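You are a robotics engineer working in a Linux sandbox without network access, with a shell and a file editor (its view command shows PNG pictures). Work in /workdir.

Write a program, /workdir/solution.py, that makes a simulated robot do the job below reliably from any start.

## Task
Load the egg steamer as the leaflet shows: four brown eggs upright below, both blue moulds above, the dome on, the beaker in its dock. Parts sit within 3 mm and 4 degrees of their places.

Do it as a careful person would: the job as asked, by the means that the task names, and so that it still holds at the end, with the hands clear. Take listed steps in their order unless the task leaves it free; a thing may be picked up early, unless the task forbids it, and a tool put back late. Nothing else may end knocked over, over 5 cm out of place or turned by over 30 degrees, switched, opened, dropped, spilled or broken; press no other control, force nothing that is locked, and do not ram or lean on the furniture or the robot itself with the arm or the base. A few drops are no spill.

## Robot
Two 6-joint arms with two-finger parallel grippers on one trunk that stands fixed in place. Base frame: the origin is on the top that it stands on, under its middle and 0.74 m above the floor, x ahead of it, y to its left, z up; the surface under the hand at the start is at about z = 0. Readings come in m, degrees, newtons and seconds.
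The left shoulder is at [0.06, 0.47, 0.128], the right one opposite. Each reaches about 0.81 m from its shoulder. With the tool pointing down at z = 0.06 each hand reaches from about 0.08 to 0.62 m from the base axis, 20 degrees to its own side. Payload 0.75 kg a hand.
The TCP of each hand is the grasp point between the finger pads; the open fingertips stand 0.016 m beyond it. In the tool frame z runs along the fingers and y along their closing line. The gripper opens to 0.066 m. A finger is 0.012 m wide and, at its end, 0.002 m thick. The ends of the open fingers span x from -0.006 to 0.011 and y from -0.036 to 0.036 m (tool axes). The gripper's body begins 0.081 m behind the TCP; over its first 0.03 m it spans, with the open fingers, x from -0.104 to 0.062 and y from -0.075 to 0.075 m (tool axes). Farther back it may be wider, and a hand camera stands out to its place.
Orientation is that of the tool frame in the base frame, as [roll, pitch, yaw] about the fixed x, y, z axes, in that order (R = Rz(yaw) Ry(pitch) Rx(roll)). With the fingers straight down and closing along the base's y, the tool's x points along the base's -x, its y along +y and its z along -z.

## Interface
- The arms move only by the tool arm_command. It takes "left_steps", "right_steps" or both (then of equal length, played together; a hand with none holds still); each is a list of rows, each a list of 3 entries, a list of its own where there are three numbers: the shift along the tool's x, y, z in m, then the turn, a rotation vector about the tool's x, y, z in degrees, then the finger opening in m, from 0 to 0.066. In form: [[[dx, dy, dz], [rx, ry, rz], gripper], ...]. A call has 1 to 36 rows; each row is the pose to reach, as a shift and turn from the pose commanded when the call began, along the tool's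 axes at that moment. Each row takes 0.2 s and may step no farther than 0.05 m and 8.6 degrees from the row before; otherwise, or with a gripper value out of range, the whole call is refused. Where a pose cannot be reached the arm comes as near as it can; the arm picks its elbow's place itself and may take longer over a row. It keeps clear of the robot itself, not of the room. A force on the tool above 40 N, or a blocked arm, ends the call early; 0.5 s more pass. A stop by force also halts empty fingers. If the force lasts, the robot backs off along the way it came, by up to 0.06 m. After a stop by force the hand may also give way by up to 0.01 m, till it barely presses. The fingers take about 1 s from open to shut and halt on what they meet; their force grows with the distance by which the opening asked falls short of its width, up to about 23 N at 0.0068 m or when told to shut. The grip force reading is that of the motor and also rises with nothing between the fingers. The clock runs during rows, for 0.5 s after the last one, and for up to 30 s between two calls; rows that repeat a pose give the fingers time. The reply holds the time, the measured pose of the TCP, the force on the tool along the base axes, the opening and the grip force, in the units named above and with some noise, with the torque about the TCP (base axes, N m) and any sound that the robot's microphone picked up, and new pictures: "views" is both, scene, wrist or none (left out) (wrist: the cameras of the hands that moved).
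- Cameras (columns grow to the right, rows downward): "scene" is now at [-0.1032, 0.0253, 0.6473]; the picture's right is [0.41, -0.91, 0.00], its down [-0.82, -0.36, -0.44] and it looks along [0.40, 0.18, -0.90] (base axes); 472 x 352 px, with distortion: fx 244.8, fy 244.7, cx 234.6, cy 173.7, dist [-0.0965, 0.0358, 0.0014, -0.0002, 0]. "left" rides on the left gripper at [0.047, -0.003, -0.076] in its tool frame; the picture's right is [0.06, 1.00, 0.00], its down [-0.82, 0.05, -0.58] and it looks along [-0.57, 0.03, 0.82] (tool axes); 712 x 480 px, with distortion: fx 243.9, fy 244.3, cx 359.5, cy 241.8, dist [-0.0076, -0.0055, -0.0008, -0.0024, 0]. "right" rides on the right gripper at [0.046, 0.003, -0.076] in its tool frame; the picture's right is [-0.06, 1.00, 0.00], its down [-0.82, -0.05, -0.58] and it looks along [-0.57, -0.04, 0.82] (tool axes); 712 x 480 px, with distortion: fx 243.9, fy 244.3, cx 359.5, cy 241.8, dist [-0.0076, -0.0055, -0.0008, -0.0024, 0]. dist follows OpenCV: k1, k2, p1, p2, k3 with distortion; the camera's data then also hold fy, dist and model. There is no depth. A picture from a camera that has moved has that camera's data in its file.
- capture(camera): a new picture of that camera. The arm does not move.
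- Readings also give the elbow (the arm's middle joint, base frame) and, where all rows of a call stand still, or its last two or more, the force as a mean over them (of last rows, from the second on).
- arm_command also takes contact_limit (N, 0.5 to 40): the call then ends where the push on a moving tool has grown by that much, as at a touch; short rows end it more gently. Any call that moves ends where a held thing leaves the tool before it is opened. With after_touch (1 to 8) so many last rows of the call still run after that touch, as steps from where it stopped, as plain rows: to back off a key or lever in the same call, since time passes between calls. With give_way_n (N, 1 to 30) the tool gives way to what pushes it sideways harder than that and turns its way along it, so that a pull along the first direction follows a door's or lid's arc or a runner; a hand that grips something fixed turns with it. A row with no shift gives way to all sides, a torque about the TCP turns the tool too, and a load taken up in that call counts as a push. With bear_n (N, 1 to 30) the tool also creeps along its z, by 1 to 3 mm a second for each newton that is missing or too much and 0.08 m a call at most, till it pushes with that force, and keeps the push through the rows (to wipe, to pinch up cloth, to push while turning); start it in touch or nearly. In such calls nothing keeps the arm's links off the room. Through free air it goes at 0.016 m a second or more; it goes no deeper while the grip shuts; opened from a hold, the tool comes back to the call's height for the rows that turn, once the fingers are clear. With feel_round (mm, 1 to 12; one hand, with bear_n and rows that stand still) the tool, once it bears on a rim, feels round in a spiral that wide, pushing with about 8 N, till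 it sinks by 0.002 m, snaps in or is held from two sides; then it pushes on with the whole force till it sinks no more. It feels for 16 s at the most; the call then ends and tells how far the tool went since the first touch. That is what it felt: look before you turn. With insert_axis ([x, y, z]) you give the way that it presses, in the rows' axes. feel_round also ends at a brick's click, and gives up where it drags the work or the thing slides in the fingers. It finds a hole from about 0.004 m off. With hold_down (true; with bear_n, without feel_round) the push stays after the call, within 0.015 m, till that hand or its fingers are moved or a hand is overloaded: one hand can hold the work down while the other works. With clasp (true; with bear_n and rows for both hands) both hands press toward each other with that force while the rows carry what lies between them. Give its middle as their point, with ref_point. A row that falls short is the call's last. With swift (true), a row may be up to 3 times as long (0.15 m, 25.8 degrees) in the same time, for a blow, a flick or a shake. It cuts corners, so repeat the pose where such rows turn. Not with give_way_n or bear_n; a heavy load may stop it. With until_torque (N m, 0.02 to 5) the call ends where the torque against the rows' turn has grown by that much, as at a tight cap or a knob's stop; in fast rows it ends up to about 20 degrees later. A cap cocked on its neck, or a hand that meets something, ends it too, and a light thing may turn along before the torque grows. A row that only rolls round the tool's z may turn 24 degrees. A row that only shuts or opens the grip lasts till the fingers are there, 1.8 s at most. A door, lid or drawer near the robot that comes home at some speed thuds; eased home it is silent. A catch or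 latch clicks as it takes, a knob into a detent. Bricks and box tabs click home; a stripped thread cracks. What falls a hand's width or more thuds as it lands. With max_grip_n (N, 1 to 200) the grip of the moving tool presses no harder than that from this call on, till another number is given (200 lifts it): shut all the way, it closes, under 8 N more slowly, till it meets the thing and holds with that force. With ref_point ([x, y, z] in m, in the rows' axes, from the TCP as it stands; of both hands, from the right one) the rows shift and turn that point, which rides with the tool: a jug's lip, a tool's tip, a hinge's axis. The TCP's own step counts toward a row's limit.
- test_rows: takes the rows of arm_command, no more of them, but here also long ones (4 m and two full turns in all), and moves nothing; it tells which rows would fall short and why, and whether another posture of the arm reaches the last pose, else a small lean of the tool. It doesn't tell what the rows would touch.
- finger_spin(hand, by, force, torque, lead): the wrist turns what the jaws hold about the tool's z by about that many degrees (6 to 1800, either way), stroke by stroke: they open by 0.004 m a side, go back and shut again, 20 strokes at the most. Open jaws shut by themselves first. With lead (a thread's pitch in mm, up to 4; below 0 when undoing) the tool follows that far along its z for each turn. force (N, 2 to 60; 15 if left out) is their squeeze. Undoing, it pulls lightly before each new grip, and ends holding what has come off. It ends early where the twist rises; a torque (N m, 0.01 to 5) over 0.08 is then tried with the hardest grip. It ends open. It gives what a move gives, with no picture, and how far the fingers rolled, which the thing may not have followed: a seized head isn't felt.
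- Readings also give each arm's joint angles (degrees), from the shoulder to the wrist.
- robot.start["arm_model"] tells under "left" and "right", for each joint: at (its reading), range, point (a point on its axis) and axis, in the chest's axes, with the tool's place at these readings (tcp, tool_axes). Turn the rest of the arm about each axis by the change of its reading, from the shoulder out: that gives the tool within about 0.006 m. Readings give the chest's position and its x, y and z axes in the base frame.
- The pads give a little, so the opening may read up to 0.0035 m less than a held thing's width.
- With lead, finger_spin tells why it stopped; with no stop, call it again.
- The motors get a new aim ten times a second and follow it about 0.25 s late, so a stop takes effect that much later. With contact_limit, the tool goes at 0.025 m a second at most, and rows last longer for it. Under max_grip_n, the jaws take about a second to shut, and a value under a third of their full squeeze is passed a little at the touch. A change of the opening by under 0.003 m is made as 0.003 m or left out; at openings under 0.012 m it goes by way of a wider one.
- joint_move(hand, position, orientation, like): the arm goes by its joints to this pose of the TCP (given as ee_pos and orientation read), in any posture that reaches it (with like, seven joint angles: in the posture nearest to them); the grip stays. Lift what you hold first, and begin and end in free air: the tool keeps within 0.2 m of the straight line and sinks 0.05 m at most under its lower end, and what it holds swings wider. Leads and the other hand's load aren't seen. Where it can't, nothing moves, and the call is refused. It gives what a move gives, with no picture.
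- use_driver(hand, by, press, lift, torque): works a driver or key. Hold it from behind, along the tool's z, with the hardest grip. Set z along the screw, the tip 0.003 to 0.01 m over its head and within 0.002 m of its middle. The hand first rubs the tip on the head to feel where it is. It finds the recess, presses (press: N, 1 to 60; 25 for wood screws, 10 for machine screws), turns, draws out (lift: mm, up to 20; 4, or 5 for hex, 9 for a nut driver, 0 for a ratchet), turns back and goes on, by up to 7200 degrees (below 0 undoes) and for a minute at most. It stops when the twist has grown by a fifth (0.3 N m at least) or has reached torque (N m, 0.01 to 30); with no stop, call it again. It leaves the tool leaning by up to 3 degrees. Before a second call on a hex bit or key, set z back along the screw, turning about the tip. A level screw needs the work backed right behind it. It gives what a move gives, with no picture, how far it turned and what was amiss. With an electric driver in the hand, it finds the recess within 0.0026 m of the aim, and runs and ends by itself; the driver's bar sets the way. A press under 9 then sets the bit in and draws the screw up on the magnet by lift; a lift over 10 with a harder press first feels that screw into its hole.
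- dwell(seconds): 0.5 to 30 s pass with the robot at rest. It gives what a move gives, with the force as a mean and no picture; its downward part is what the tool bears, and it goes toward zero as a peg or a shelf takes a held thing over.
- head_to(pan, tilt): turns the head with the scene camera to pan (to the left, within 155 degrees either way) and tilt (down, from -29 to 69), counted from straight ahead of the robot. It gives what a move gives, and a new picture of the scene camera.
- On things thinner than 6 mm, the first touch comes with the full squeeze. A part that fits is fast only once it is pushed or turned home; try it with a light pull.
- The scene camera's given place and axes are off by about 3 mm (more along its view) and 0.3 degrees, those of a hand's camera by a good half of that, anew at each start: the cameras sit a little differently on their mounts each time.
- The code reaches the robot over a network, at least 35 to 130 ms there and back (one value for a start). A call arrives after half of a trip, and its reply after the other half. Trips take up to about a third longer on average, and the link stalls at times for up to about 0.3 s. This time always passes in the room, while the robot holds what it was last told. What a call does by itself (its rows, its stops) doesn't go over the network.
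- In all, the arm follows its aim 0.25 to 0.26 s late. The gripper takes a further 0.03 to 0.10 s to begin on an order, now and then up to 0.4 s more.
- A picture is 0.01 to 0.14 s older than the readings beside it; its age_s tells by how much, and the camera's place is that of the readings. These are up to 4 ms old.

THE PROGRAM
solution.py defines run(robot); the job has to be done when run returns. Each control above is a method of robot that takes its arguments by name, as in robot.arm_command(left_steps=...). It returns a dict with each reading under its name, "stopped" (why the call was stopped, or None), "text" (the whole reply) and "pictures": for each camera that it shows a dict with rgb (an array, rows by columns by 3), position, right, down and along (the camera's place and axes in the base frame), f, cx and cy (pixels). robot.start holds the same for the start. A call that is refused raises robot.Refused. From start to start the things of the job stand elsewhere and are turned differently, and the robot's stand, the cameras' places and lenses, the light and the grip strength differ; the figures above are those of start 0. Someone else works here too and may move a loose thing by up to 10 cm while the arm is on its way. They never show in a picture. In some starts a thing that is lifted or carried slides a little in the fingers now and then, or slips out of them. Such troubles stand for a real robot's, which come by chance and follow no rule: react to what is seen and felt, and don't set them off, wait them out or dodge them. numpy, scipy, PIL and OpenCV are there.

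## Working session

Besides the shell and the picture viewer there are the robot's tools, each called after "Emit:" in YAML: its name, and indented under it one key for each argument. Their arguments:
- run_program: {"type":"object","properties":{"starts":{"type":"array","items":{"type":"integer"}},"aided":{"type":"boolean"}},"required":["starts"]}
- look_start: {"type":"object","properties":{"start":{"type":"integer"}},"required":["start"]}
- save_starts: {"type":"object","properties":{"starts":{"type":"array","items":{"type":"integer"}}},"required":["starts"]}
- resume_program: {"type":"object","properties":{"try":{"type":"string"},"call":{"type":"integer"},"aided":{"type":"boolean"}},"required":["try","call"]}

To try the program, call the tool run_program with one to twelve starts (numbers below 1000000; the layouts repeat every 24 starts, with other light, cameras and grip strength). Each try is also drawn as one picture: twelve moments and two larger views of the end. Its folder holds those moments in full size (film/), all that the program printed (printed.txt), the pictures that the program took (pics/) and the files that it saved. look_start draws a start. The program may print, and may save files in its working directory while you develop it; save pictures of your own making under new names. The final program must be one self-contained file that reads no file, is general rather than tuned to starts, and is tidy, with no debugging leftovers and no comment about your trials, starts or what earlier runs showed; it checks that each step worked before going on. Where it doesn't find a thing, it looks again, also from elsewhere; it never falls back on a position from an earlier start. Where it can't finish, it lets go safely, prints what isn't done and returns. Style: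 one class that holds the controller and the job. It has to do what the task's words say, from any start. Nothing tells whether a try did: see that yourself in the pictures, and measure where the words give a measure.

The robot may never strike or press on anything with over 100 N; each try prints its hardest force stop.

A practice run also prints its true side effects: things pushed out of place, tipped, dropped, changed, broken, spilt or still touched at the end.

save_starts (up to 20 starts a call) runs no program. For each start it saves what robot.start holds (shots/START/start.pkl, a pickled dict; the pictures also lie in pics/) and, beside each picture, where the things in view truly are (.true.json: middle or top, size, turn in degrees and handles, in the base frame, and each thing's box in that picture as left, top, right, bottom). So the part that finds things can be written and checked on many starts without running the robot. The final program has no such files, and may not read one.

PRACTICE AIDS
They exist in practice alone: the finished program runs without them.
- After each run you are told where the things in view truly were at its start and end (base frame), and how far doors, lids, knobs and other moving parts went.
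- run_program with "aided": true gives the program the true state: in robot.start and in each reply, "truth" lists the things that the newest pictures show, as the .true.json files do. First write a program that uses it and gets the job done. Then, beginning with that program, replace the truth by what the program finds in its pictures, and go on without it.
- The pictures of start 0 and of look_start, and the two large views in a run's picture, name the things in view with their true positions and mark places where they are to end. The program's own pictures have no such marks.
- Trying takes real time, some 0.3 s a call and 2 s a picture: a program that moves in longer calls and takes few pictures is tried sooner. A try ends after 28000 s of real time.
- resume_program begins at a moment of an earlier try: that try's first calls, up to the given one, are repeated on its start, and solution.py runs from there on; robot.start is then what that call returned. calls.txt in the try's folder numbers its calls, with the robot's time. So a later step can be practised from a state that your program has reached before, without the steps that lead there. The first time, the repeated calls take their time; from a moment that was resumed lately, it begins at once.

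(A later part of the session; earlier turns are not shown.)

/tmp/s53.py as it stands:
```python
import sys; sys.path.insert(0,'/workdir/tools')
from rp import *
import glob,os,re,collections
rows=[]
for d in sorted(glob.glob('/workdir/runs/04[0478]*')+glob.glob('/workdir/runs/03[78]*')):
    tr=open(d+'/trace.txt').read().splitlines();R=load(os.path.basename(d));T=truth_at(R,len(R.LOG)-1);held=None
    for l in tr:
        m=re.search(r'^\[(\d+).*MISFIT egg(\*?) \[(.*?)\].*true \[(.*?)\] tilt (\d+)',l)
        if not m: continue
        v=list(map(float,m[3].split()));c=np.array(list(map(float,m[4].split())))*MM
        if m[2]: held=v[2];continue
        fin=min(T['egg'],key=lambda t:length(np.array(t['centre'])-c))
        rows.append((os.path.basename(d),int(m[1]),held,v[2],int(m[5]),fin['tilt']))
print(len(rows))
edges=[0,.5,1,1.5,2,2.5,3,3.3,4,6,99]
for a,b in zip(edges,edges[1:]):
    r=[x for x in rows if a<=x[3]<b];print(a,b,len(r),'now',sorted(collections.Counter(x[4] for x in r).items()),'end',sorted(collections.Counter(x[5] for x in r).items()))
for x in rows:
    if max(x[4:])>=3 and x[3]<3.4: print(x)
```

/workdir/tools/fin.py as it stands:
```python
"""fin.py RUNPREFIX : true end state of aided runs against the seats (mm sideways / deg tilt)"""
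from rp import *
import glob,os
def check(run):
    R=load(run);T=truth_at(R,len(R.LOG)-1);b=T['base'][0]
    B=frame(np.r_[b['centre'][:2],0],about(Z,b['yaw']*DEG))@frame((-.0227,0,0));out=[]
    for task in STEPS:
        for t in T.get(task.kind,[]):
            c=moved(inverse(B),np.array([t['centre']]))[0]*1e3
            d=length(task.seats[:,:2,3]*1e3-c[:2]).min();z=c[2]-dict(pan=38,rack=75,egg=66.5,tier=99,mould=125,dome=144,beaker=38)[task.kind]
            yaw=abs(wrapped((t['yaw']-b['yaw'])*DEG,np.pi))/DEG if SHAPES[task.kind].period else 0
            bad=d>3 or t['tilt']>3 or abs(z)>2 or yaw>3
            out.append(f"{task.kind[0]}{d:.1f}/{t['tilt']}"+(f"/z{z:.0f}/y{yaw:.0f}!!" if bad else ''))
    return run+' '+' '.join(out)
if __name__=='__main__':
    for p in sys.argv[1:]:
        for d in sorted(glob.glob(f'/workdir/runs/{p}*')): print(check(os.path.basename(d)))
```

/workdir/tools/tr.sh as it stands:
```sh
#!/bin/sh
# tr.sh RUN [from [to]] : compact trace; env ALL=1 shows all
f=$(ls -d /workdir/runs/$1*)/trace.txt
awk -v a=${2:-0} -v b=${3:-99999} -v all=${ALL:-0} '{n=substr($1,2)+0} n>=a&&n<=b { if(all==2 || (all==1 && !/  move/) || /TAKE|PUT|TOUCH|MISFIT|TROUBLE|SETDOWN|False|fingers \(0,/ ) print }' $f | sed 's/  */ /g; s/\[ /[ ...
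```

Emit:
run_program:
  starts: [121,122,123,124,125,126,127,128,129,130,131,132]
  aided: true

```text
start 121: the program ran to its end; ended at 499 s after 329 calls; force stops 0; side effects: none; picture: runs/049_start121/film.png
truly, at the start (base frame, m): egg steamer base middle [0.383, 0.24, 0.031], turned -81.0 degrees; water pan middle [0.242, 0.437, 0.01], turned -90.0 degrees; egg rack middle [0.428, 0.455, 0.025], turned -89.0 degrees; brown egg middle [0.162, 0.128, 0.028], turned -5.0 degrees; brown egg middle [0.284, 0.037, 0.031], turned -96.0 degrees; brown egg middle [0.209, -0.024, 0.031], turned -96.0 degrees; brown egg middle [0.106, 0.195, 0.028], turned -160.0 degrees; upper tier middle [0.428, 0.01, 0.045], turned -87.0 degrees; blue egg bite mould middle [0.223, 0.304, 0.015], turned 164.0 degrees; blue egg bite mould middle [0.11, 0.315, 0.015], turned 89.0 degrees; steamer dome middle [0.241, 0.602, 0.034], turned 6.0 degrees; water beaker middle [0.255, 0.171, 0.03], turned 167.0 degrees; waffle iron base middle [0.382, -0.49, 0.045], turned -90.0 degrees; leaflet middle [0.619, -0.46, 0.133], turned -90.0 degrees; upper waffle plate middle [0.44, -0.305, 0.023], turned -90.0 degrees; lower waffle plate middle [0.305, -0.305, 0.006], turned -90.0 degrees
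truly, at the end (base frame, m): egg steamer base middle [0.383, 0.24, 0.031], turned -81.0 degrees; water pan middle [0.38, 0.261, 0.038], turned -81.0 degrees; egg rack middle [0.379, 0.261, 0.075], turned -81.0 degrees; brown egg middle [0.344, 0.291, 0.066], turned -62.0 degrees; brown egg middle [0.354, 0.223, 0.067], turned -2.0 degrees; brown egg middle [0.413, 0.232, 0.067], turned -118.0 degrees; upper tier middle [0.379, 0.263, 0.099], turned -82.0 degrees; blue egg bite mould middle [0.373, 0.299, 0.125], turned -112.0 degrees; blue egg bite mould middle [0.383, 0.228, 0.125], turned 120.0 degrees; steamer dome middle [0.379, 0.263, 0.144], turned -82.0 degrees; water beaker middle [0.395, 0.16, 0.038], turned 140.0 degrees; clamp knob middle [0.21, -0.4, 0.011], turned -90.0 degrees; waffle iron base middle [0.382, -0.49, 0.045], turned -90.0 degrees; pin cap middle [0.205, -0.34, 0.009], turned -90.0 degrees; lower waffle plate middle [0.305, -0.305, 0.006], turned -90.0 degrees; drip tray middle [0.267, -0.64, 0.01], turned -90.0 degrees
Trouble: the mould doesn't sit well
The steamer is loaded.
cpu 86.302154132 calls 330 pictures 129

start 122: the program ran to its end; ended at 600 s after 361 calls; force stops 0; side effects: none; picture: runs/049_start122/film.png
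truly, at the start (base frame, m): egg steamer base middle [0.386, 0.137, 0.031], turned -91.0 degrees; water pan middle [0.273, 0.353, 0.01], turned -3.0 degrees; egg rack middle [0.427, 0.36, 0.025], turned -91.0 degrees; brown egg middle [0.1, 0.067, 0.028], turned -97.0 degrees; brown egg middle [0.134, -0.088, 0.028], turned 177.0 degrees; brown egg middle [0.135, -0.161, 0.028], turned -17.0 degrees; brown egg middle [0.299, -0.089, 0.031], turned -90.0 degrees; upper tier middle [0.411, -0.072, 0.045], turned -89.0 degrees; blue egg bite mould middle [0.25, 0.198, 0.015], turned 119.0 degrees; blue egg bite mould middle [0.095, 0.153, 0.015], turned -98.0 degrees; steamer dome middle [0.388, 0.519, 0.034], turned 0.0 degrees; water beaker middle [0.166, 0.09, 0.03], turned 120.0 degrees; wooden egg holder middle [0.265, -0.055, 0.01], turned -90.0 degrees; waffle iron top middle [0.344, -0.24, 0.012], turned -90.0 degrees; leaflet middle [0.616, 0.143, 0.133], turned -91.0 degrees; lamp cap middle [0.205, -0.38, 0.008], turned -90.0 degrees
truly, at the end (base frame, m): egg steamer base middle [0.386, 0.137, 0.031], turned -91.0 degrees; egg rack middle [0.387, 0.159, 0.075], turned -91.0 degrees; brown egg middle [0.358, 0.193, 0.066], turned -133.0 degrees; brown egg middle [0.356, 0.125, 0.066], turned 66.0 degrees; brown egg middle [0.416, 0.124, 0.067], turned -86.0 degrees; upper tier middle [0.387, 0.158, 0.099], turned -91.0 degrees; blue egg bite mould middle [0.386, 0.122, 0.125], turned 102.0 degrees; blue egg bite mould middle [0.387, 0.194, 0.125], turned -62.0 degrees; steamer dome middle [0.386, 0.158, 0.144], turned -91.0 degrees; water beaker middle [0.385, 0.056, 0.038], turned 120.0 degrees; clamp knob middle [0.21, -0.5, 0.011], turned -90.0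 degrees; pin cap middle [0.205, -0.44, 0.009], turned -90.0 degrees; lamp cap middle [0.205, -0.38, 0.008], turned -90.0 degrees; lower waffle plate middle [0.305, -0.405, 0.006], turned -90.0 degrees; waffle iron base middle [0.382, -0.59, 0.045], turned -90.0 degrees; upper waffle plate middle [0.44, -0.405, 0.023], turned -90.0 degrees
Trouble: the egg doesn't sit well
Trouble: the dome isn't where it was
The steamer is loaded.
cpu 103.547192486 calls 362 pictures 143

start 123: the program ran to its end; ended at 613 s after 360 calls; force stops 0; side effects: none; picture: runs/049_start123/film.png
truly, at the start (base frame, m): egg steamer base middle [0.39, 0.128, 0.031], turned -94.0 degrees; water pan middle [0.253, 0.327, 0.01], turned -91.0 degrees; egg rack middle [0.413, 0.327, 0.025], turned -97.0 degrees; brown egg middle [0.159, 0.103, 0.028], turned -129.0 degrees; brown egg middle [0.125, -0.093, 0.028], turned -163.0 degrees; brown egg middle [0.106, -0.008, 0.028], turned 42.0 degrees; brown egg middle [0.212, -0.177, 0.028], turned 129.0 degrees; upper tier middle [0.415, -0.08, 0.045], turned -87.0 degrees; blue egg bite mould middle [0.219, 0.209, 0.015], turned -5.0 degrees; blue egg bite mould middle [0.233, 0.111, 0.015], turned -96.0 degrees; steamer dome middle [0.426, 0.514, 0.034], turned -19.0 degrees; water beaker middle [0.132, 0.292, 0.03], turned 96.0 degrees; wooden egg holder middle [0.265, -0.055, 0.01], turned -90.0 degrees; waffle iron top middle [0.344, -0.24, 0.012], turned -90.0 degrees; leaflet middle [0.612, 0.106, 0.133], turned -90.0 degrees; lamp cap middle [0.205, -0.38, 0.008], turned -90.0 degrees
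truly, at the end (base frame, m): egg steamer base middle [0.39, 0.128, 0.031], turned -94.0 degrees; egg rack middle [0.39, 0.15, 0.075], turned -94.0 degrees; brown egg middle [0.363, 0.186, 0.067], turned -125.0 degrees; brown egg middle [0.358, 0.118, 0.067], turned 37.0 degrees; upper tier middle [0.391, 0.15, 0.099], turned -94.0 degrees; blue egg bite mould middle [0.388, 0.115, 0.125], turned -3.0 degrees; blue egg bite mould middle [0.393, 0.187, 0.125], turned -106.0 degrees; steamer dome middle [0.391, 0.15, 0.144], turned -94.0 degrees; water beaker middle [0.385, 0.048, 0.038], turned 32.0 degrees; clamp knob middle [0.21, -0.5, 0.011], turned -90.0 degrees; pin cap middle [0.205, -0.44, 0.009], turned -90.0 degrees; lower waffle plate middle [0.305, -0.405, 0.006], turned -90.0 degrees; lamp cap middle [0.205, -0.38, 0.008], turned -90.0 degrees; waffle iron base middle [0.382, -0.59, 0.045], turned -90.0 degrees; upper waffle plate middle [0.44, -0.405, 0.023], turned -90.0 degrees; waffle iron top middle [0.344, -0.24, 0.012], turned -90.0 degrees
Trouble: the egg doesn't sit well
Trouble: the egg isn't where it was
The steamer is loaded.
cpu 106.639057092 calls 361 pictures 141

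start 124: the program ran to its end; ended at 499 s after 305 calls; force stops 0; side effects: none; picture: runs/049_start124/film.png
truly, at the start (base frame, m): egg steamer base middle [0.371, 0.125, 0.031], turned -89.0 degrees; water pan middle [0.11, 0.278, 0.01], turned 151.0 degrees; egg rack middle [0.418, 0.312, 0.025], turned -179.0 degrees; brown egg middle [0.116, 0.151, 0.028], turned -32.0 degrees; brown egg middle [0.122, 0.06, 0.028], turned -37.0 degrees; brown egg middle [0.249, 0.264, 0.028], turned 13.0 degrees; brown egg middle [0.309, -0.091, 0.031], turned -86.0 degrees; upper tier middle [0.43, -0.07, 0.045], turned -90.0 degrees; blue egg bite mould middle [0.247, 0.347, 0.015], turned 84.0 degrees; blue egg bite mould middle [0.198, 0.121, 0.015], turned -69.0 degrees; steamer dome middle [0.279, 0.513, 0.034], turned -99.0 degrees; water beaker middle [0.143, -0.103, 0.03], turned 2.0 degrees; wooden egg holder middle [0.273, -0.059, 0.01], turned -86.0 degrees; waffle iron top middle [0.344, -0.24, 0.012], turned -90.0 degrees; leaflet middle [0.606, 0.183, 0.133], turned -90.0 degrees; lamp cap middle [0.205, -0.38, 0.008], turned -90.0 degrees
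truly, at the end (base frame, m): egg steamer base middle [0.371, 0.125, 0.031], turned -89.0 degrees; egg rack middle [0.371, 0.147, 0.075], turned 91.0 degrees; brown egg middle [0.341, 0.181, 0.067], turned -6.0 degrees; brown egg middle [0.342, 0.113, 0.067], turned -32.0 degrees; upper tier middle [0.372, 0.147, 0.099], turned -90.0 degrees; blue egg bite mould middle [0.371, 0.111, 0.125], turned 52.0 degrees; blue egg bite mould middle [0.371, 0.184, 0.125], turned -68.0 degrees; steamer dome middle [0.372, 0.147, 0.144], turned -90.0 degrees; water beaker middle [0.372, 0.045, 0.038], turned -2.0 degrees; clamp knob middle [0.21, -0.5, 0.011], turned -90.0 degrees; pin cap middle [0.205, -0.44, 0.009], turned -90.0 degrees; lower waffle plate middle [0.305, -0.405, 0.006], turned -90.0 degrees; lamp cap middle [0.205, -0.38, 0.008], turned -90.0 degrees; waffle iron base middle [0.382, -0.59, 0.045], turned -90.0 degrees; upper waffle plate middle [0.44, -0.405, 0.023], turned -90.0 degrees; waffle iron top middle [0.344, -0.24, 0.012], turned -90.0 degrees
The steamer is loaded.
cpu 79.25976898100001 calls 306 pictures 121

start 125: the program ran to its end; ended at 547 s after 336 calls; force stops 0; side effects: none; picture: runs/049_start125/film.png
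truly, at the start (base frame, m): egg steamer base middle [0.349, 0.238, 0.031], turned -88.0 degrees; water pan middle [0.254, 0.446, 0.01], turned 72.0 degrees; egg rack middle [0.419, 0.447, 0.025], turned -90.0 degrees; brown egg middle [0.223, 0.183, 0.028], turned -158.0 degrees; brown egg middle [0.149, -0.049, 0.028], turned -29.0 degrees; brown egg middle [0.231, 0.011, 0.031], turned -90.0 degrees; brown egg middle [0.299, 0.011, 0.031], turned -90.0 degrees; upper tier middle [0.546, 0.046, 0.045], turned -84.0 degrees; blue egg bite mould middle [0.103, 0.261, 0.015], turned 178.0 degrees; blue egg bite mould middle [0.213, 0.264, 0.015], turned -14.0 degrees; steamer dome middle [0.295, 0.61, 0.034], turned 4.0 degrees; water beaker middle [0.151, 0.072, 0.03], turned 164.0 degrees; waffle iron base middle [0.382, -0.49, 0.045], turned -90.0 degrees; leaflet middle [0.619, -0.46, 0.133], turned -90.0 degrees; upper waffle plate middle [0.44, -0.305, 0.023], turned -90.0 degrees; lower waffle plate middle [0.305, -0.305, 0.006], turned -90.0 degrees
truly, at the end (base frame, m): egg steamer base middle [0.355, 0.234, 0.031], turned -88.0 degrees; water pan middle [0.356, 0.257, 0.038], turned 92.0 degrees; egg rack middle [0.354, 0.258, 0.075], turned -89.0 degrees; brown egg middle [0.325, 0.223, 0.066], turned 47.0 degrees; brown egg middle [0.385, 0.224, 0.067], turned -50.0 degrees; brown egg middle [0.323, 0.291, 0.067], turned -78.0 degrees; upper tier middle [0.356, 0.256, 0.099], turned -89.0 degrees; blue egg bite mould middle [0.355, 0.292, 0.125], turned -158.0 degrees; blue egg bite mould middle [0.357, 0.221, 0.125], turned -42.0 degrees; steamer dome middle [0.356, 0.256, 0.144], turned -89.0 degrees; water beaker middle [0.358, 0.154, 0.038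], turned 158.0 degrees; clamp knob middle [0.21, -0.4, 0.011], turned -90.0 degrees; waffle iron base middle [0.382, -0.49, 0.045], turned -90.0 degrees; pin cap middle [0.205, -0.34, 0.009], turned -90.0 degrees; drip tray middle [0.267, -0.64, 0.01], turned -90.0 degrees; lower waffle plate middle [0.305, -0.305, 0.006], turned -90.0 degrees
Trouble: the base isn't where it was
Trouble: the base isn't where it was
The steamer is loaded.
cpu 102.749387854 calls 337 pictures 134

start 126: the program ran to its end; ended at 514 s after 322 calls; force stops 0; side effects: none; picture: runs/049_start126/film.png
truly, at the start (base frame, m): egg steamer base middle [0.355, 0.152, 0.031], turned -90.0 degrees; water pan middle [0.192, 0.33, 0.01], turned -84.0 degrees; egg rack middle [0.404, 0.348, 0.025], turned -87.0 degrees; brown egg middle [0.046, -0.098, 0.028], turned 109.0 degrees; brown egg middle [0.286, -0.007, 0.031], turned -94.0 degrees; brown egg middle [0.118, -0.018, 0.028], turned 14.0 degrees; brown egg middle [0.281, -0.075, 0.031], turned -94.0 degrees; upper tier middle [0.433, -0.086, 0.045], turned -92.0 degrees; blue egg bite mould middle [0.138, 0.182, 0.015], turned 46.0 degrees; blue egg bite mould middle [0.221, 0.152, 0.015], turned -162.0 degrees; steamer dome middle [0.35, 0.506, 0.034], turned 89.0 degrees; water beaker middle [0.238, 0.073, 0.03], turned 81.0 degrees; wooden egg holder middle [0.25, -0.038, 0.01], turned -94.0 degrees; waffle iron top middle [0.344, -0.24, 0.012], turned -90.0 degrees; leaflet middle [0.616, 0.145, 0.133], turned -91.0 degrees; lamp cap middle [0.205, -0.38, 0.008], turned -90.0 degrees
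truly, at the end (base frame, m): egg steamer base middle [0.355, 0.152, 0.031], turned -90.0 degrees; water pan middle [0.355, 0.174, 0.038], turned -90.0 degrees; egg rack middle [0.356, 0.175, 0.075], turned -90.0 degrees; brown egg middle [0.326, 0.141, 0.066], turned -154.0 degrees; brown egg middle [0.386, 0.141, 0.067], turned 59.0 degrees; brown egg middle [0.326, 0.209, 0.066], turned -65.0 degrees; upper tier middle [0.356, 0.174, 0.099], turned -91.0 degrees; blue egg bite mould middle [0.356, 0.138, 0.125], turned 68.0 degrees; blue egg bite mould middle [0.356, 0.209, 0.125], turned 175.0 degrees; steamer dome middle [0.356, 0.173, 0.144], turned 89.0 degrees; water beaker middle [0.355, 0.072, 0.038], turned 57.0 degrees; clamp knob middle [0.21, -0.5, 0.011], turned -90.0 degrees; pin cap middle [0.205, -0.44, 0.009], turned -90.0 degrees; lamp cap middle [0.205, -0.38, 0.008], turned -90.0 degrees; lower waffle plate middle [0.305, -0.405, 0.006], turned -90.0 degrees; waffle iron base middle [0.382, -0.59, 0.045], turned -90.0 degrees
The steamer is loaded.
cpu 85.155977 calls 323 pictures 123

start 127: the program ran to its end; ended at 463 s after 285 calls; force stops 0; side effects: none; picture: runs/049_start127/film.png
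truly, at the start (base frame, m): egg steamer base middle [0.335, 0.249, 0.031], turned -93.0 degrees; water pan middle [0.265, 0.435, 0.01], turned -90.0 degrees; egg rack middle [0.415, 0.448, 0.025], turned -89.0 degrees; brown egg middle [0.246, 0.062, 0.031], turned -85.0 degrees; brown egg middle [0.314, 0.069, 0.031], turned -85.0 degrees; brown egg middle [0.252, -0.006, 0.031], turned -85.0 degrees; brown egg middle [0.057, 0.111, 0.028], turned 175.0 degrees; upper tier middle [0.43, 0.03, 0.045], turned -90.0 degrees; blue egg bite mould middle [0.204, 0.319, 0.015], turned 125.0 degrees; blue egg bite mould middle [0.189, 0.167, 0.015], turned -2.0 degrees; steamer dome middle [0.31, 0.609, 0.034], turned -9.0 degrees; water beaker middle [0.129, 0.238, 0.03], turned -91.0 degrees; waffle iron base middle [0.382, -0.49, 0.045], turned -90.0 degrees; leaflet middle [0.619, -0.46, 0.133], turned -90.0 degrees; upper waffle plate middle [0.44, -0.305, 0.023], turned -90.0 degrees; lower waffle plate middle [0.305, -0.305, 0.006], turned -90.0 degrees
truly, at the end (base frame, m): egg steamer base middle [0.388, 0.217, 0.031], turned -101.0 degrees; water pan middle [0.392, 0.239, 0.038], turned -101.0 degrees; egg rack middle [0.393, 0.239, 0.075], turned -102.0 degrees; brown egg middle [0.371, 0.278, 0.066], turned -57.0 degrees; brown egg middle [0.416, 0.2, 0.067], turned -44.0 degrees; brown egg middle [0.357, 0.212, 0.067], turned -112.0 degrees; upper tier middle [0.392, 0.239, 0.099], turned -102.0 degrees; blue egg bite mould middle [0.385, 0.204, 0.125], turned 105.0 degrees; blue egg bite mould middle [0.4, 0.274, 0.125], turned -7.0 degrees; steamer dome middle [0.392, 0.238, 0.144], turned -103.0 degrees; water beaker middle [0.372, 0.139, 0.038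], turned -117.0 degrees; clamp knob middle [0.21, -0.4, 0.011], turned -90.0 degrees; waffle iron base middle [0.382, -0.49, 0.045], turned -90.0 degrees; pin cap middle [0.205, -0.34, 0.009], turned -90.0 degrees; drip tray middle [0.267, -0.64, 0.01], turned -90.0 degrees; lower waffle plate middle [0.305, -0.305, 0.006], turned -90.0 degrees
Trouble: the base isn't where it was
The steamer is loaded.
cpu 89.338356248 calls 286 pictures 115

start 128: the program ran to its end; ended at 449 s after 288 calls; force stops 0; side effects: none; picture: runs/049_start128/film.png
truly, at the start (base frame, m): egg steamer base middle [0.349, 0.232, 0.031], turned -93.0 degrees; water pan middle [0.223, 0.439, 0.01], turned 93.0 degrees; egg rack middle [0.42, 0.44, 0.025], turned -90.0 degrees; brown egg middle [0.228, 0.19, 0.028], turned 94.0 degrees; brown egg middle [0.299, 0.079, 0.031], turned -90.0 degrees; brown egg middle [0.06, 0.123, 0.028], turned 8.0 degrees; brown egg middle [0.138, 0.064, 0.028], turned -22.0 degrees; upper tier middle [0.431, 0.029, 0.045], turned -89.0 degrees; blue egg bite mould middle [0.199, 0.267, 0.015], turned 5.0 degrees; blue egg bite mould middle [0.143, -0.03, 0.015], turned -171.0 degrees; steamer dome middle [0.357, 0.616, 0.034], turned 143.0 degrees; water beaker middle [0.123, 0.184, 0.03], turned -59.0 degrees; waffle iron base middle [0.382, -0.49, 0.045], turned -90.0 degrees; leaflet middle [0.619, -0.46, 0.133], turned -90.0 degrees; upper waffle plate middle [0.44, -0.305, 0.023], turned -90.0 degrees; lower waffle plate middle [0.305, -0.305, 0.006], turned -90.0 degrees
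truly, at the end (base frame, m): egg steamer base middle [0.349, 0.232, 0.031], turned -93.0 degrees; water pan middle [0.351, 0.253, 0.038], turned 87.0 degrees; egg rack middle [0.351, 0.253, 0.075], turned -93.0 degrees; brown egg middle [0.323, 0.289, 0.066], turned -69.0 degrees; brown egg middle [0.319, 0.221, 0.066], turned 87.0 degrees; brown egg middle [0.379, 0.218, 0.067], turned 13.0 degrees; upper tier middle [0.351, 0.254, 0.099], turned -93.0 degrees; blue egg bite mould middle [0.348, 0.217, 0.125], turned 71.0 degrees; blue egg bite mould middle [0.353, 0.289, 0.125], turned -164.0 degrees; steamer dome middle [0.351, 0.253, 0.144], turned 87.0 degrees; water beaker middle [0.344, 0.152, 0.038], turned -68.0 degrees; clamp knob middle [0.21, -0.4, 0.011], turned -90.0 degrees; waffle iron base middle [0.382, -0.49, 0.045], turned -90.0 degrees; pin cap middle [0.205, -0.34, 0.009], turned -90.0 degrees; lower waffle plate middle [0.305, -0.305, 0.006], turned -90.0 degrees; drip tray middle [0.267, -0.64, 0.01], turned -90.0 degrees
The steamer is loaded.
cpu 76.69274967199999 calls 289 pictures 111

start 129: the program ran to its end; ended at 503 s after 321 calls; force stops 0; side effects: none; picture: runs/049_start129/film.png
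truly, at the start (base frame, m): egg steamer base middle [0.389, 0.19, 0.031], turned -84.0 degrees; water pan middle [0.264, 0.383, 0.01], turned -92.0 degrees; egg rack middle [0.422, 0.414, 0.025], turned -94.0 degrees; brown egg middle [0.129, 0.123, 0.028], turned 7.0 degrees; brown egg middle [0.079, 0.056, 0.028], turned -110.0 degrees; brown egg middle [0.223, -0.044, 0.031], turned -80.0 degrees; brown egg middle [0.14, -0.122, 0.028], turned 5.0 degrees; upper tier middle [0.415, -0.011, 0.045], turned -88.0 degrees; blue egg bite mould middle [0.105, 0.261, 0.015], turned -93.0 degrees; blue egg bite mould middle [0.233, 0.24, 0.015], turned -130.0 degrees; steamer dome middle [0.249, 0.55, 0.034], turned 154.0 degrees; water beaker middle [0.245, 0.112, 0.03], turned 52.0 degrees; waffle iron base middle [0.382, -0.54, 0.045], turned -90.0 degrees; upper waffle plate middle [0.44, -0.355, 0.023], turned -90.0 degrees; lower waffle plate middle [0.305, -0.355, 0.006], turned -90.0 degrees; leaflet middle [0.619, -0.51, 0.133], turned -90.0 degrees
truly, at the end (base frame, m): egg steamer base middle [0.389, 0.19, 0.031], turned -84.0 degrees; water pan middle [0.387, 0.212, 0.038], turned -84.0 degrees; egg rack middle [0.387, 0.213, 0.075], turned -84.0 degrees; brown egg middle [0.42, 0.182, 0.067], turned -134.0 degrees; brown egg middle [0.354, 0.244, 0.066], turned -40.0 degrees; brown egg middle [0.36, 0.176, 0.067], turned 78.0 degrees; upper tier middle [0.388, 0.212, 0.099], turned -84.0 degrees; blue egg bite mould middle [0.383, 0.248, 0.125], turned -65.0 degrees; blue egg bite mould middle [0.391, 0.177, 0.125], turned -126.0 degrees; steamer dome middle [0.388, 0.212, 0.144], turned 95.0 degrees; water beaker middle [0.398, 0.11, 0.038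], turned 5.0 degrees; clamp knob middle [0.21, -0.45, 0.011], turned -90.0 degrees; pin cap middle [0.205, -0.39, 0.009], turned -90.0 degrees; waffle iron base middle [0.382, -0.54, 0.045], turned -90.0 degrees; lower waffle plate middle [0.305, -0.355, 0.006], turned -90.0 degrees; lamp cap middle [0.205, -0.33, 0.008], turned -90.0 degrees
Trouble: the left arm was stopped: stopped in row 5 (left hand): the held thing left the tool; the commanded pose is now the measured one
Trouble: the left arm was stopped: stopped in row 5 (left hand): the held thing left the tool; the commanded pose is now the measured one
The steamer is loaded.
cpu 87.665620917 calls 322 pictures 129

start 130: the program ran to its end; ended at 501 s after 304 calls; force stops 0; side effects: none; picture: runs/049_start130/film.png
truly, at the start (base frame, m): egg steamer base middle [0.368, 0.238, 0.031], turned -96.0 degrees; water pan middle [0.265, 0.435, 0.01], turned -90.0 degrees; egg rack middle [0.42, 0.44, 0.025], turned -90.0 degrees; brown egg middle [0.221, 0.262, 0.028], turned -22.0 degrees; brown egg middle [0.115, 0.207, 0.028], turned 154.0 degrees; brown egg middle [0.231, 0.011, 0.031], turned -90.0 degrees; brown egg middle [0.299, 0.011, 0.031], turned -90.0 degrees; upper tier middle [0.415, 0.024, 0.045], turned -98.0 degrees; blue egg bite mould middle [0.135, 0.126, 0.015], turned 63.0 degrees; blue egg bite mould middle [0.112, -0.021, 0.015], turned -37.0 degrees; steamer dome middle [0.299, 0.615, 0.034], turned 43.0 degrees; water beaker middle [0.16, 0.382, 0.03], turned 92.0 degrees; waffle iron base middle [0.382, -0.49, 0.045], turned -90.0 degrees; leaflet middle [0.619, -0.46, 0.133], turned -90.0 degrees; upper waffle plate middle [0.44, -0.305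, 0.023], turned -90.0 degrees; lower waffle plate middle [0.305, -0.305, 0.006], turned -90.0 degrees
truly, at the end (base frame, m): egg steamer base middle [0.368, 0.238, 0.031], turned -96.0 degrees; water pan middle [0.369, 0.26, 0.038], turned 84.0 degrees; egg rack middle [0.369, 0.26, 0.075], turned -96.0 degrees; brown egg middle [0.395, 0.223, 0.066], turned -166.0 degrees; brown egg middle [0.336, 0.23, 0.067], turned -16.0 degrees; brown egg middle [0.343, 0.297, 0.067], turned -87.0 degrees; upper tier middle [0.369, 0.261, 0.099], turned -96.0 degrees; blue egg bite mould middle [0.372, 0.296, 0.125], turned 57.0 degrees; blue egg bite mould middle [0.365, 0.225, 0.125], turned -55.0 degrees; steamer dome middle [0.369, 0.261, 0.144], turned -96.0 degrees; water beaker middle [0.359, 0.157, 0.038], turned 66.0 degrees; clamp knob middle [0.21, -0.4, 0.011], turned -90.0 degrees; waffle iron base middle [0.382, -0.49, 0.045], turned -90.0 degrees; pin cap middle [0.205, -0.34, 0.009], turned -90.0 degrees; drip tray middle [0.267, -0.64, 0.01], turned -90.0 degrees; lower waffle plate middle [0.305, -0.305, 0.006], turned -90.0 degrees
Trouble: the fingers shut to 0.0000 m on the mould
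Trouble: the mould isn't where it was
The steamer is loaded.
cpu 85.36090562 calls 305 pictures 122

start 131: the program ran to its end; ended at 612 s after 376 calls; force stops 0; side effects: none; picture: runs/049_start131/film.png
truly, at the start (base frame, m): egg steamer base middle [0.391, 0.229, 0.031], turned -86.0 degrees; water pan middle [0.272, 0.435, 0.01], turned -93.0 degrees; egg rack middle [0.42, 0.44, 0.025], turned -90.0 degrees; brown egg middle [0.243, 0.252, 0.028], turned 115.0 degrees; brown egg middle [0.116, 0.073, 0.028], turned 52.0 degrees; brown egg middle [0.243, -0.01, 0.031], turned -87.0 degrees; brown egg middle [0.203, -0.104, 0.028], turned 5.0 degrees; upper tier middle [0.43, 0.03, 0.045], turned -90.0 degrees; blue egg bite mould middle [0.124, 0.356, 0.015], turned 118.0 degrees; blue egg bite mould middle [0.138, 0.253, 0.015], turned -44.0 degrees; steamer dome middle [0.335, 0.616, 0.034], turned -146.0 degrees; water beaker middle [0.223, 0.174, 0.03], turned -23.0 degrees; waffle iron base middle [0.382, -0.49, 0.045], turned -90.0 degrees; leaflet middle [0.619, -0.46, 0.133], turned -90.0 degrees; upper waffle plate middle [0.44, -0.305, 0.023], turned -90.0 degrees; lower waffle plate middle [0.305, -0.305, 0.006], turned -90.0 degrees
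truly, at the end (base frame, m): egg steamer base middle [0.391, 0.229, 0.031], turned -86.0 degrees; water pan middle [0.388, 0.251, 0.038], turned 94.0 degrees; egg rack middle [0.388, 0.252, 0.075], turned -85.0 degrees; brown egg middle [0.421, 0.221, 0.067], turned 128.0 degrees; brown egg middle [0.356, 0.283, 0.067], turned 78.0 degrees; brown egg middle [0.361, 0.215, 0.066], turned 75.0 degrees; upper tier middle [0.39, 0.251, 0.099], turned -86.0 degrees; blue egg bite mould middle [0.388, 0.287, 0.125], turned 155.0 degrees; blue egg bite mould middle [0.392, 0.214, 0.125], turned -17.0 degrees; steamer dome middle [0.389, 0.25, 0.144], turned 94.0 degrees; water beaker middle [0.396, 0.148, 0.038], turned -62.0 degrees; clamp knob middle [0.21, -0.4, 0.011], turned -90.0 degrees; waffle iron base middle [0.382, -0.49, 0.045], turned -90.0 degrees; pin cap middle [0.205, -0.34, 0.009], turned -90.0 degrees; drip tray middle [0.267, -0.64, 0.01], turned -90.0 degrees; lower waffle plate middle [0.305, -0.305, 0.006], turned -90.0 degrees
Trouble: the egg doesn't sit well
Trouble: the left arm was stopped: stopped in row 4 (left hand): the held thing left the tool; the commanded pose is now the measured one
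Trouble: the mould doesn't sit well
The steamer is loaded.
cpu 103.642086339 calls 377 pictures 145

start 132: the program ran to its end; ended at 486 s after 304 calls; force stops 0; side effects: none; picture: runs/049_start132/film.png
truly, at the start (base frame, m): egg steamer base middle [0.386, 0.129, 0.031], turned -85.0 degrees; water pan middle [0.27, 0.346, 0.01], turned 76.0 degrees; egg rack middle [0.42, 0.34, 0.025], turned -90.0 degrees; brown egg middle [0.165, 0.004, 0.028], turned -9.0 degrees; brown egg middle [0.062, -0.088, 0.028], turned -62.0 degrees; brown egg middle [0.165, 0.212, 0.028], turned 49.0 degrees; brown egg middle [0.305, -0.116, 0.031], turned -89.0 degrees; upper tier middle [0.432, -0.072, 0.045], turned -89.0 degrees; blue egg bite mould middle [0.167, 0.127, 0.015], turned -10.0 degrees; blue egg bite mould middle [0.068, 0.243, 0.015], turned 102.0 degrees; steamer dome middle [0.4, 0.522, 0.034], turned 4.0 degrees; water beaker middle [0.257, 0.213, 0.03], turned 24.0 degrees; wooden egg holder middle [0.27, -0.083, 0.01], turned -89.0 degrees; waffle iron top middle [0.344, -0.24, 0.012], turned -90.0 degrees; leaflet middle [0.614, 0.189, 0.133], turned -91.0 degrees; lamp cap middle [0.205, -0.38, 0.008], turned -90.0 degrees
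truly, at the end (base frame, m): egg steamer base middle [0.385, 0.129, 0.031], turned -85.0 degrees; egg rack middle [0.383, 0.151, 0.075], turned -85.0 degrees; brown egg middle [0.409, 0.188, 0.066], turned 72.0 degrees; brown egg middle [0.35, 0.183, 0.067], turned -2.0 degrees; brown egg middle [0.356, 0.115, 0.067], turned -29.0 degrees; upper tier middle [0.383, 0.153, 0.099], turned -86.0 degrees; blue egg bite mould middle [0.38, 0.189, 0.125], turned 10.0 degrees; blue egg bite mould middle [0.385, 0.117, 0.125], turned 146.0 degrees; steamer dome middle [0.382, 0.153, 0.144], turned -86.0 degrees; water beaker middle [0.392, 0.049, 0.038], turned 27.0 degrees; clamp knob middle [0.21, -0.5, 0.011], turned -90.0 degrees; pin cap middle [0.205, -0.44, 0.009], turned -90.0 degrees; lower waffle plate middle [0.305, -0.405, 0.006], turned -90.0 degrees; lamp cap middle [0.205, -0.38, 0.008], turned -90.0 degrees; waffle iron base middle [0.382, -0.59, 0.045], turned -90.0 degrees; upper waffle plate middle [0.44, -0.405, 0.023], turned -90.0 degrees
The steamer is loaded.
cpu 86.140427272 calls 305 pictures 120
```

```bash
cd /workdir; python3 tools/fin.py 049; sed -i "s#glob.glob('/workdir/runs/04\[0478\]\*')+glob.glob('/workdir/runs/03\[78\]\*')#sum((glob.glob('/workdir/runs/'+p+'*') for p in sys.argv[1:]),[])#" /tmp/s53.py; python3 /tmp/s53.py 049; grep -h "MISFIT mould \|MISFIT egg " runs/049_start1{21,22,23,31}/trace.txt | cut -c1-150 | awk '{ if ($0 !~ /tilt [01] /) print }'
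```

```text
049_start121 p1.5/0 r1.5/0 e2.1/3 e1.0/1 e0.6/0 e1.6/1 t0.7/0 m1.3/0 m2.4/0 d0.7/0 b0.7/0
049_start122 p2.2/0 r0.9/0 e1.2/1 e1.5/1 e1.2/0 e1.6/1 t1.8/0 m1.7/0 m1.7/0 d1.7/0 b0.4/0
049_start123 p1.4/0 r1.7/0 e1.5/0 e1.2/0 e1.0/0 e1.2/2 t0.9/0 m1.2/0 m1.1/0 d0.9/0 b1.0/0
049_start124 p0.7/0 r0.8/0 e1.0/0 e0.8/1 e1.0/0 e0.8/1 t1.6/0 m1.1/0 m0.7/0 d1.6/0 b1.0/0
049_start125 p1.8/0 r1.3/0 e0.3/0 e1.4/1 e1.4/1 e0.4/1 t1.9/0 m1.6/0 m2.2/0 d1.9/0 b0.9/0
049_start126 p0.7/0 r1.0/0 e1.0/2 e1.0/0 e1.0/0 e1.0/1 t1.2/0 m2.0/0 m1.2/0 d2.0/0 b0.9/0
049_start127 p0.4/0 r0.7/0 e2.0/1 e1.7/0 e0.7/1 e0.7/0 t0.4/0 m0.5/0 m1.0/0 d1.3/0 b1.5/0
049_start128 p1.9/0 r1.9/0 e1.5/0 e1.6/1 e1.3/1 e1.4/0 t1.1/0 m1.7/0 m1.9/0 d1.9/0 b1.1/0
049_start129 p0.7/0 r0.6/0 e0.1/0 e1.1/2 e1.2/0 e0.5/2 t1.5/0 m0.7/0 m0.4/0 d1.5/0 b0.7/0
049_start130 p1.5/0 r1.5/0 e0.8/0 e1.0/1 e1.2/0 e1.8/0 t1.4/0 m2.2/0 m1.6/0 d1.4/0 b0.8/0
049_start131 p1.6/0 r1.5/0 e1.4/0 e1.0/0 e1.1/3 e1.2/1 t0.9/0 m1.2/0 m1.7/0 d1.7/0 b0.7/0
049_start132 p0.6/0 r0.6/0 e0.2/0 e0.2/0 e0.9/0 e0.9/0 t1.4/0 m1.5/0 m1.7/0 d1.7/0 b0.6/0
51
0 0.5 3 now [(0, 2), (1, 1)] end [(0, 2), (1, 1)]
0.5 1 15 now [(0, 7), (1, 8)] end [(0, 9), (1, 4), (2, 2)]
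1 1.5 11 now [(0, 6), (1, 5)] end [(0, 6), (1, 4), (2, 1)]
1.5 2 13 now [(0, 7), (1, 5), (2, 1)] end [(0, 7), (1, 6)]
2 2.5 3 now [(0, 1), (1, 1), (2, 1)] end [(0, 1), (1, 1), (2, 1)]
2.5 3 1 now [(1, 1)] end [(1, 1)]
3 3.3 2 now [(3, 2)] end [(3, 2)]
3.3 4 1 now [(0, 1)] end [(1, 1)]
4 6 2 now [(3, 1), (4, 1)] end [(0, 2)]
6 99 0 now [] end []
('049_start121', 129, 0.2, 3.1, 3, 3)
('049_start131', 212, 0.3, 3.2, 3, 3)
[129 t210] MISFIT egg [0.5 0.2 3.1 0. ] [-1.  -0.3  0.3 -0.5  3.1] | true [415. 232.  67.] tilt 3 est-true [-0.2  0.  -0.8]
[229 t358] MISFIT mould [0.3 0.6 7.6 0. ] [ 1.9  0.7 -1.4  3.7 -6.7] | true [384. 228. 128.] tilt 9 est-true [ 1.3 -1.3 -5.5]
[96 t164] MISFIT egg [0.8 1.  4.2 0. ] [-1.8 -1.3  1.1 -1.2  4. ] | true [424. 182.  67.] tilt 4 est-true [-0.4  0.2  0. ]
[113 t193] MISFIT egg [0.  0.2 5.1 0. ] [-2.5  0.2  0.3  0.5  5.1] | true [417. 287.  67.] tilt 3 est-true [-1.   3.7 -1. ]
[212 t376] MISFIT egg [0.6 0.1 3.2 0. ] [-1.  -0.1 -0.3 -0.6  3.1] | true [361. 215.  67.] tilt 3 est-true [-0.3  4.1 -1.4]
[300 t503] MISFIT mould [1.6 0.3 5.3 0. ] [-2.8 -1.  -0.7 -2.2  4.8] | true [386. 285. 128.] tilt 12 est-true [-0.9  4.6 -5.3]
```

```bash
cd /workdir; tools/tr.sh 049_start121 214 232 | cut -c1-175; echo; tools/tr.sh 049_start131 288 302 | cut -c1-175
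```

```text
[215 t335] fingers (0, 6) gap 0.0449 4.9
[217 t336] PUT left mould 0 0.0 0 effort 0.12 joints [-38.2 22.8 76.7 2.7 97.7 5.1]
[224 t354] TOUCH 1.8
[225 t354] MISFIT mould* [0.2 0.2 2.1 0.] [0.5 0.5 -0.4 1.4 -1.5] | true [384. 228. 127.] tilt 9 est-true [1. -1.4 -3.4]
[229 t358] MISFIT mould [0.3 0.6 7.6 0.] [1.9 0.7 -1.4 3.7 -6.7] | true [384. 228. 128.] tilt 9 est-true [1.3 -1.3 -5.5]
[229 t358] TROUBLE the mould doesn't sit well

[288 t492] TOUCH 5.6
[289 t492] MISFIT mould* [1.4 3.2 1.3 0.] [0.5 -1.5 3.2 -0.3 -1.3] | true [386. 284. 129.] tilt 14 est-true [-1.3 5.6 -2.]
[295 t498] TOUCH 1.6
[296 t498] MISFIT mould* [1.1 0.3 0.6 0.] [-0.6 -1.1 0.3 -0.6 -0.] | true [386. 285. 128.] tilt 12 est-true [-2.1 5. -3.9]
[300 t503] MISFIT mould [1.6 0.3 5.3 0.] [-2.8 -1. -0.7 -2.2 4.8] | true [386. 285. 128.] tilt 12 est-true [-0.9 4.6 -5.3]
[300 t503] TROUBLE the mould doesn't sit well
```

```bash
cd /workdir; ALL=2 tools/tr.sh 049_start121 214 230 | cut -c1-165 | grep -v "see l base\|see l rack"; echo; ALL=2 tools/tr.sh 049_start131 276 301 | cut -c1-165| grep -v "see l base\|see l rack"
```

```text
[214 t332] see l mould True n69 m0.90 s2 [-0.4 0.2 -1.2 0.1 0.4 -0.] | true [223. 304. 15.] tilt 0 est-true [-0.6 -0.4 -0.]
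[215 t335] fingers (0, 6) gap 0.0449 4.9
[216 t336] move l [222.1 302.8 62.1] miss [-0.5 -0.1 0.2] [-0.1 0.1 -0.4] F [0.1, -0.9, -5.5]
[217 t336] see l mould* True n44 m0.88 s10 [-2. -2.6 -3.4 -4.3 4.1 0.1] | true [222. 304. 45.] tilt 0 est-true [-1.1 -1.4 -0.5]
[217 t336] PUT left mould 0 0.0 0 effort 0.12 joints [-38.2 22.8 76.7 2.7 97.7 5.1]
[218 t347] move l [436.7 225.1 176.4] miss [0.1 0.6 0.1] [-0.1 0.2 0.1] F [-6.3, 4.4, -2.8]
[219 t347] see l tier True n203 m0.94 s2 [0.2 0.3 -0. -0.5 0.2 -0.1] | true [380. 262. 99.] tilt 0 est-true [-0.4 -0. -1.2]
[220 t349] move l [386.1 225.3 161.5] miss [-0.3 -0.7 -0.6] [-0. 0.4 0.] F [8.1, -6.3, 0.5]
[221 t349] see l tier True n263 m0.95 s0 [-0. 0.1 -0.3 -0. 0. -0.] | true [380. 262. 99.] tilt 0 est-true [-0.4 -0. -1.3]
[221 t349] see l mould* True n44 m0.83 s3 [-0.2 -1. -3.3 -1.1 0.3 -0.] | true [384. 226. 144.] tilt 5 est-true [0.7 -0.2 -1.1]
[222 t351] move l [386.1 225.3 149.9] miss [-0.3 0.5 -0.2] [0.1 -0.1 0.] F [0.3, -0.8, 2.8]
[223 t352] move l [386.1 225.3 144.3] miss [0.3 0.2 0.5] [-0. -0.3 -0.] F [3.6, -2.8, 5.6]
[224 t354] move l [386.1 225.3 139.4] miss [-0.2 0.5 1.8] [0.1 -0.2 -0.1] F [1.2, -1.2, 7.4]
[224 t354] TOUCH 1.8
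[225 t354] see l tier True n271 m0.91 s9 [0.9 0.6 -0.1 -0. 0. -0.1] | true [379. 263. 99.] tilt 0 est-true [0.5 -0.9 -1.2]
[225 t354] see l mould* True n42 m0.89 s9 [0.7 0.4 0.2 3.2 -2.2 0.] | true [384. 228. 127.] tilt 9 est-true [1. -1.4 -3.4]
[225 t354] MISFIT mould* [0.2 0.2 2.1 0.] [0.5 0.5 -0.4 1.4 -1.5] | true [384. 228. 127.] tilt 9 est-true [1. -1.4 -3.4]
[226 t355] fingers (0.05366666666666667,) gap 0.0541 0.0
[227 t357] move l [386.3 225.3 184.3] miss [-0.3 0.6 -0.3] [0. -0.2 -0.2] F [0.3, -1.2, -3.5]
[228 t358] move l [379.9 232.6 185.4] miss [-0.4 -0.8 1.2] [-0.1 -0.2 -0.1] F [6.6, -5.7, 0.6]
[229 t358] see l tier True n333 m0.94 s0 [0. 0.1 -0. -0.1 0.1 -0.1] | true [379. 263. 99.] tilt 0 est-true [0.4 -0.8 -1.]
[229 t358] see l mould True n65 m0.92 s4 [1.5 2.7 4.8 4.9 -3.5 -0.1] | true [384. 228. 128.] tilt 9 est-true [1.3 -1.3 -5.5]
[229 t358] MISFIT mould [0.3 0.6 7.6 0.] [1.9 0.7 -1.4 3.7 -6.7] | true [384. 228. 128.] tilt 9 est-true [1.3 -1.3 -5.5]
[229 t358] TROUBLE the mould doesn't sit well
[230 t358] see S base True n159 m0.72 s3 [-1.2 5.8 -5.3 1.3 0. -0.2] 
[230 t358] see S holder True n145 m0.90 s1 [-0.4 0.8 -0.1 0.8 0.1 -0.] | true [246. 6. 10.] tilt 0 est-true [1.7 -0.9 -0.5]
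[230 t358] see S mould None n21 m0.97 s11 [12.3 -20. -15.4 -3.1 0. 0.] | true [384. 228. 128.] tilt 9 est-true [1.3 -1.3 -5.5]
[230 t358] CHOOSE mould left 0.06 cpu 0.2

[276 t476] move l [385.1 291.5 149.5] miss [0.5 -1.1 -0.4] [0.3 -0.2 -0.1] F [-1.0, 0.2, 0.4]
[277 t476] move l [385.1 291.5 149.5] miss [-0.1 -0.9 -0.2] [0.1 0.3 -0.1] F [4.6, -3.2, -1.3]
[278 t478] move l [385.1 291.5 143.8] miss [0.3 -1.3 1.1] [-0.1 -0.2 -0.2] F [6.1, -4.7, 5.8]
[279 t480] move l [385.1 291.5 139.] miss [0.3 -1.3 1.] [-0. -0. 0.2] F [0.2, -1.3, 2.0]
[279 t480] TROUBLE the left arm was stopped: stopped in row 4 (left hand): the held thing left the tool; the commanded pose is now the measured one
[280 t481] move l [385.4 290.2 185.] miss [-1.3 0.7 -1.9] [0.1 0.2 -0.1] F [0.1, -0.5, -4.4]
[281 t481] see S base True n174 m0.76 s1 [-0.9 1.8 -1.7 0.8 0.4 0.] 
[281 t481] see S holder True n144 m0.88 s1 [0.3 -0.1 -1.2 -0.3 1.3 0.] 
[281 t481] PUT left mould 1 0.0 0 effort 0.29 joints [-32.5 20.2 82.7 7.1 101.3 30.7]
[282 t484] move l [335.1 241.5 176.5] miss [0.2 0.2 -0.6] [0.1 0. 0.2] F [-5.9, 5.1, -3.2]
[283 t484] see l tier True n155 m0.89 s2 [0.6 0. 0.1 0. -0.4 -0.2] | true [390. 251. 99.] tilt 0 est-true [-2.7 4.2 -1.7]
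[284 t487] move l [385.2 291.5 161.5] miss [0.4 -2.6 -0.3] [0.1 -0. -0.2] F [-6.7, 3.2, -2.7]
[285 t487] see l tier True n162 m0.85 s2 [-0.2 -0.5 0.2 -0.2 0.2 -0.2] | true [390. 251. 99.] tilt 0 est-true [-2.7 4.3 -1.7]
[285 t487] see l mould* True n44 m0.57 s5 n43 m0.87 s7 [5.2 -1.3 5.6 -0.4 -9.8 0.5] | true [388. 280. 150.] tilt 15 est-true [-0.7 6. -1.5]
[286 t489] move l [384.4 292.7 144.7] miss [0.7 0.4 1.7] [0.1 -0. 0.2] F [-6.6, 4.1, -2.0]
[287 t490] move l [384.4 292.7 140.9] miss [0.9 -0.2 0.4] [0.1 0.2 0.1] F [0.8, -1.1, 1.6]
[288 t492] move l [384.4 292.7 135.8] miss [0.4 -0.7 4.] [-0.1 -0.3 0.1] F [6.2, -4.6, 3.6]
[288 t492] TOUCH 5.6
[289 t492] see l tier True n156 m0.87 s1 [-0.1 -0.2 0.4 -0. 0.2 -0.2] | true [390. 251. 99.] tilt 0 est-true [-2.7 4.3 -1.7]
[289 t492] see l mould* True n42 m0.93 s1 [0.4 -0. 0.8 -0.1 -1.4 -0.2] | true [386. 284. 129.] tilt 14 est-true [-1.3 5.6 -2.]
[289 t492] MISFIT mould* [1.4 3.2 1.3 0.] [0.5 -1.5 3.2 -0.3 -1.3] | true [386. 284. 129.] tilt 14 est-true [-1.3 5.6 -2.]
[290 t493] move l [384.6 292.7 153.3] miss [0.6 -0.8 0.5] [0.3 0. 0.1] F [-4.7, 2.4, -1.5]
[291 t493] see l tier True n149 m0.88 s1 [0.2 -0.1 0.3 -0.1 0.2 -0.1] | true [390. 251. 99.] tilt 0 est-true [-2.8 4.3 -1.7]
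[291 t493] see l mould* True n42 m0.89 s0 [-0. -0.1 0.4 -0.4 0. -0.2] | true [386. 284. 143.] tilt 14 est-true [-1.2 5.6 -1.7]
[292 t494] move l [384.6 292.7 144.2] miss [-0.6 1.2 -1.8] [0. 0.1 0.1] F [2.9, -2.1, 1.6]
[293 t495] move l [384.6 292.7 144.2] miss [0.8 0.3 -0.5] [0.2 0.4 0.2] F [-6.1, 3.8, -1.9]
[294 t497] move l [384.6 292.7 138.2] miss [0.6 0.6 1.5] [0.1 -0.1 0.2] F [6.8, -3.7, 0.4]
[295 t498] move l [384.6 292.7 133.7] miss [-0.7 -0.3 1.6] [0.1 0.2 -0.2] F [-0.4, -0.3, 6.1]
[295 t498] TOUCH 1.6
[296 t498] see l tier True n156 m0.87 s3 [0.1 -0.6 0.4 -0.1 0. -0.2] | true [390. 251. 99.] tilt 0 est-true [-2.7 4.3 -1.8]
[296 t498] see l mould* True n39 m0.91 s7 [1. 0.1 4.3 -1.3 -0.1 0.1] | true [386. 285. 128.] tilt 12 est-true [-2.1 5. -3.9]
[296 t498] MISFIT mould* [1.1 0.3 0.6 0.] [-0.6 -1.1 0.3 -0.6 -0.] | true [386. 285. 128.] tilt 12 est-true [-2.1 5. -3.9]
[297 t500] fingers (0.05366666666666667,) gap 0.0539 0.1
[298 t501] move l [384.2 292.2 177.4] miss [0.8 0.4 0.4] [0.1 -0.2 -0.] F [0.6, -0.1, -2.7]
[299 t503] move l [372.2 303.2 182.7] miss [0.4 0.3 -0.1] [-0.2 0.1 -0.] F [6.8, -4.2, 1.1]
[300 t503] see l tier True n263 m0.85 s1 [0.1 -0.1 -0.2 0. 0.2 -0.1] | true [390. 251. 99.] tilt 0 est-true [-2.7 4.3 -1.8]
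[300 t503] see l mould True n69 m0.92 s5 [1.5 -1.6 5.9 -4.2 -2.7 -0.] | true [386. 285. 128.] tilt 12 est-true [-0.9 4.6 -5.3]
[300 t503] MISFIT mould [1.6 0.3 5.3 0.] [-2.8 -1. -0.7 -2.2 4.8] | true [386. 285. 128.] tilt 12 est-true [-0.9 4.6 -5.3]
[300 t503] TROUBLE the mould doesn't sit well
[301 t503] see S base True n174 m0.77 s1 [-0.9 1.7 -1.8 0.7 0.4 0.] 
[301 t503] see S holder True n144 m0.89 s1 [0.3 -0.1 -1. -0.3 1.3 0.] 
[301 t503] see S mould None n17 m0.81 s14 [-42.4 -30.4 46.6 -8.9 12.3 -0.1] | true [386. 285. 128.] tilt 12 est-true [-0.9 4.6 -5.3]
[301 t503] CHOOSE mould left 0.16 cpu 0.1
```

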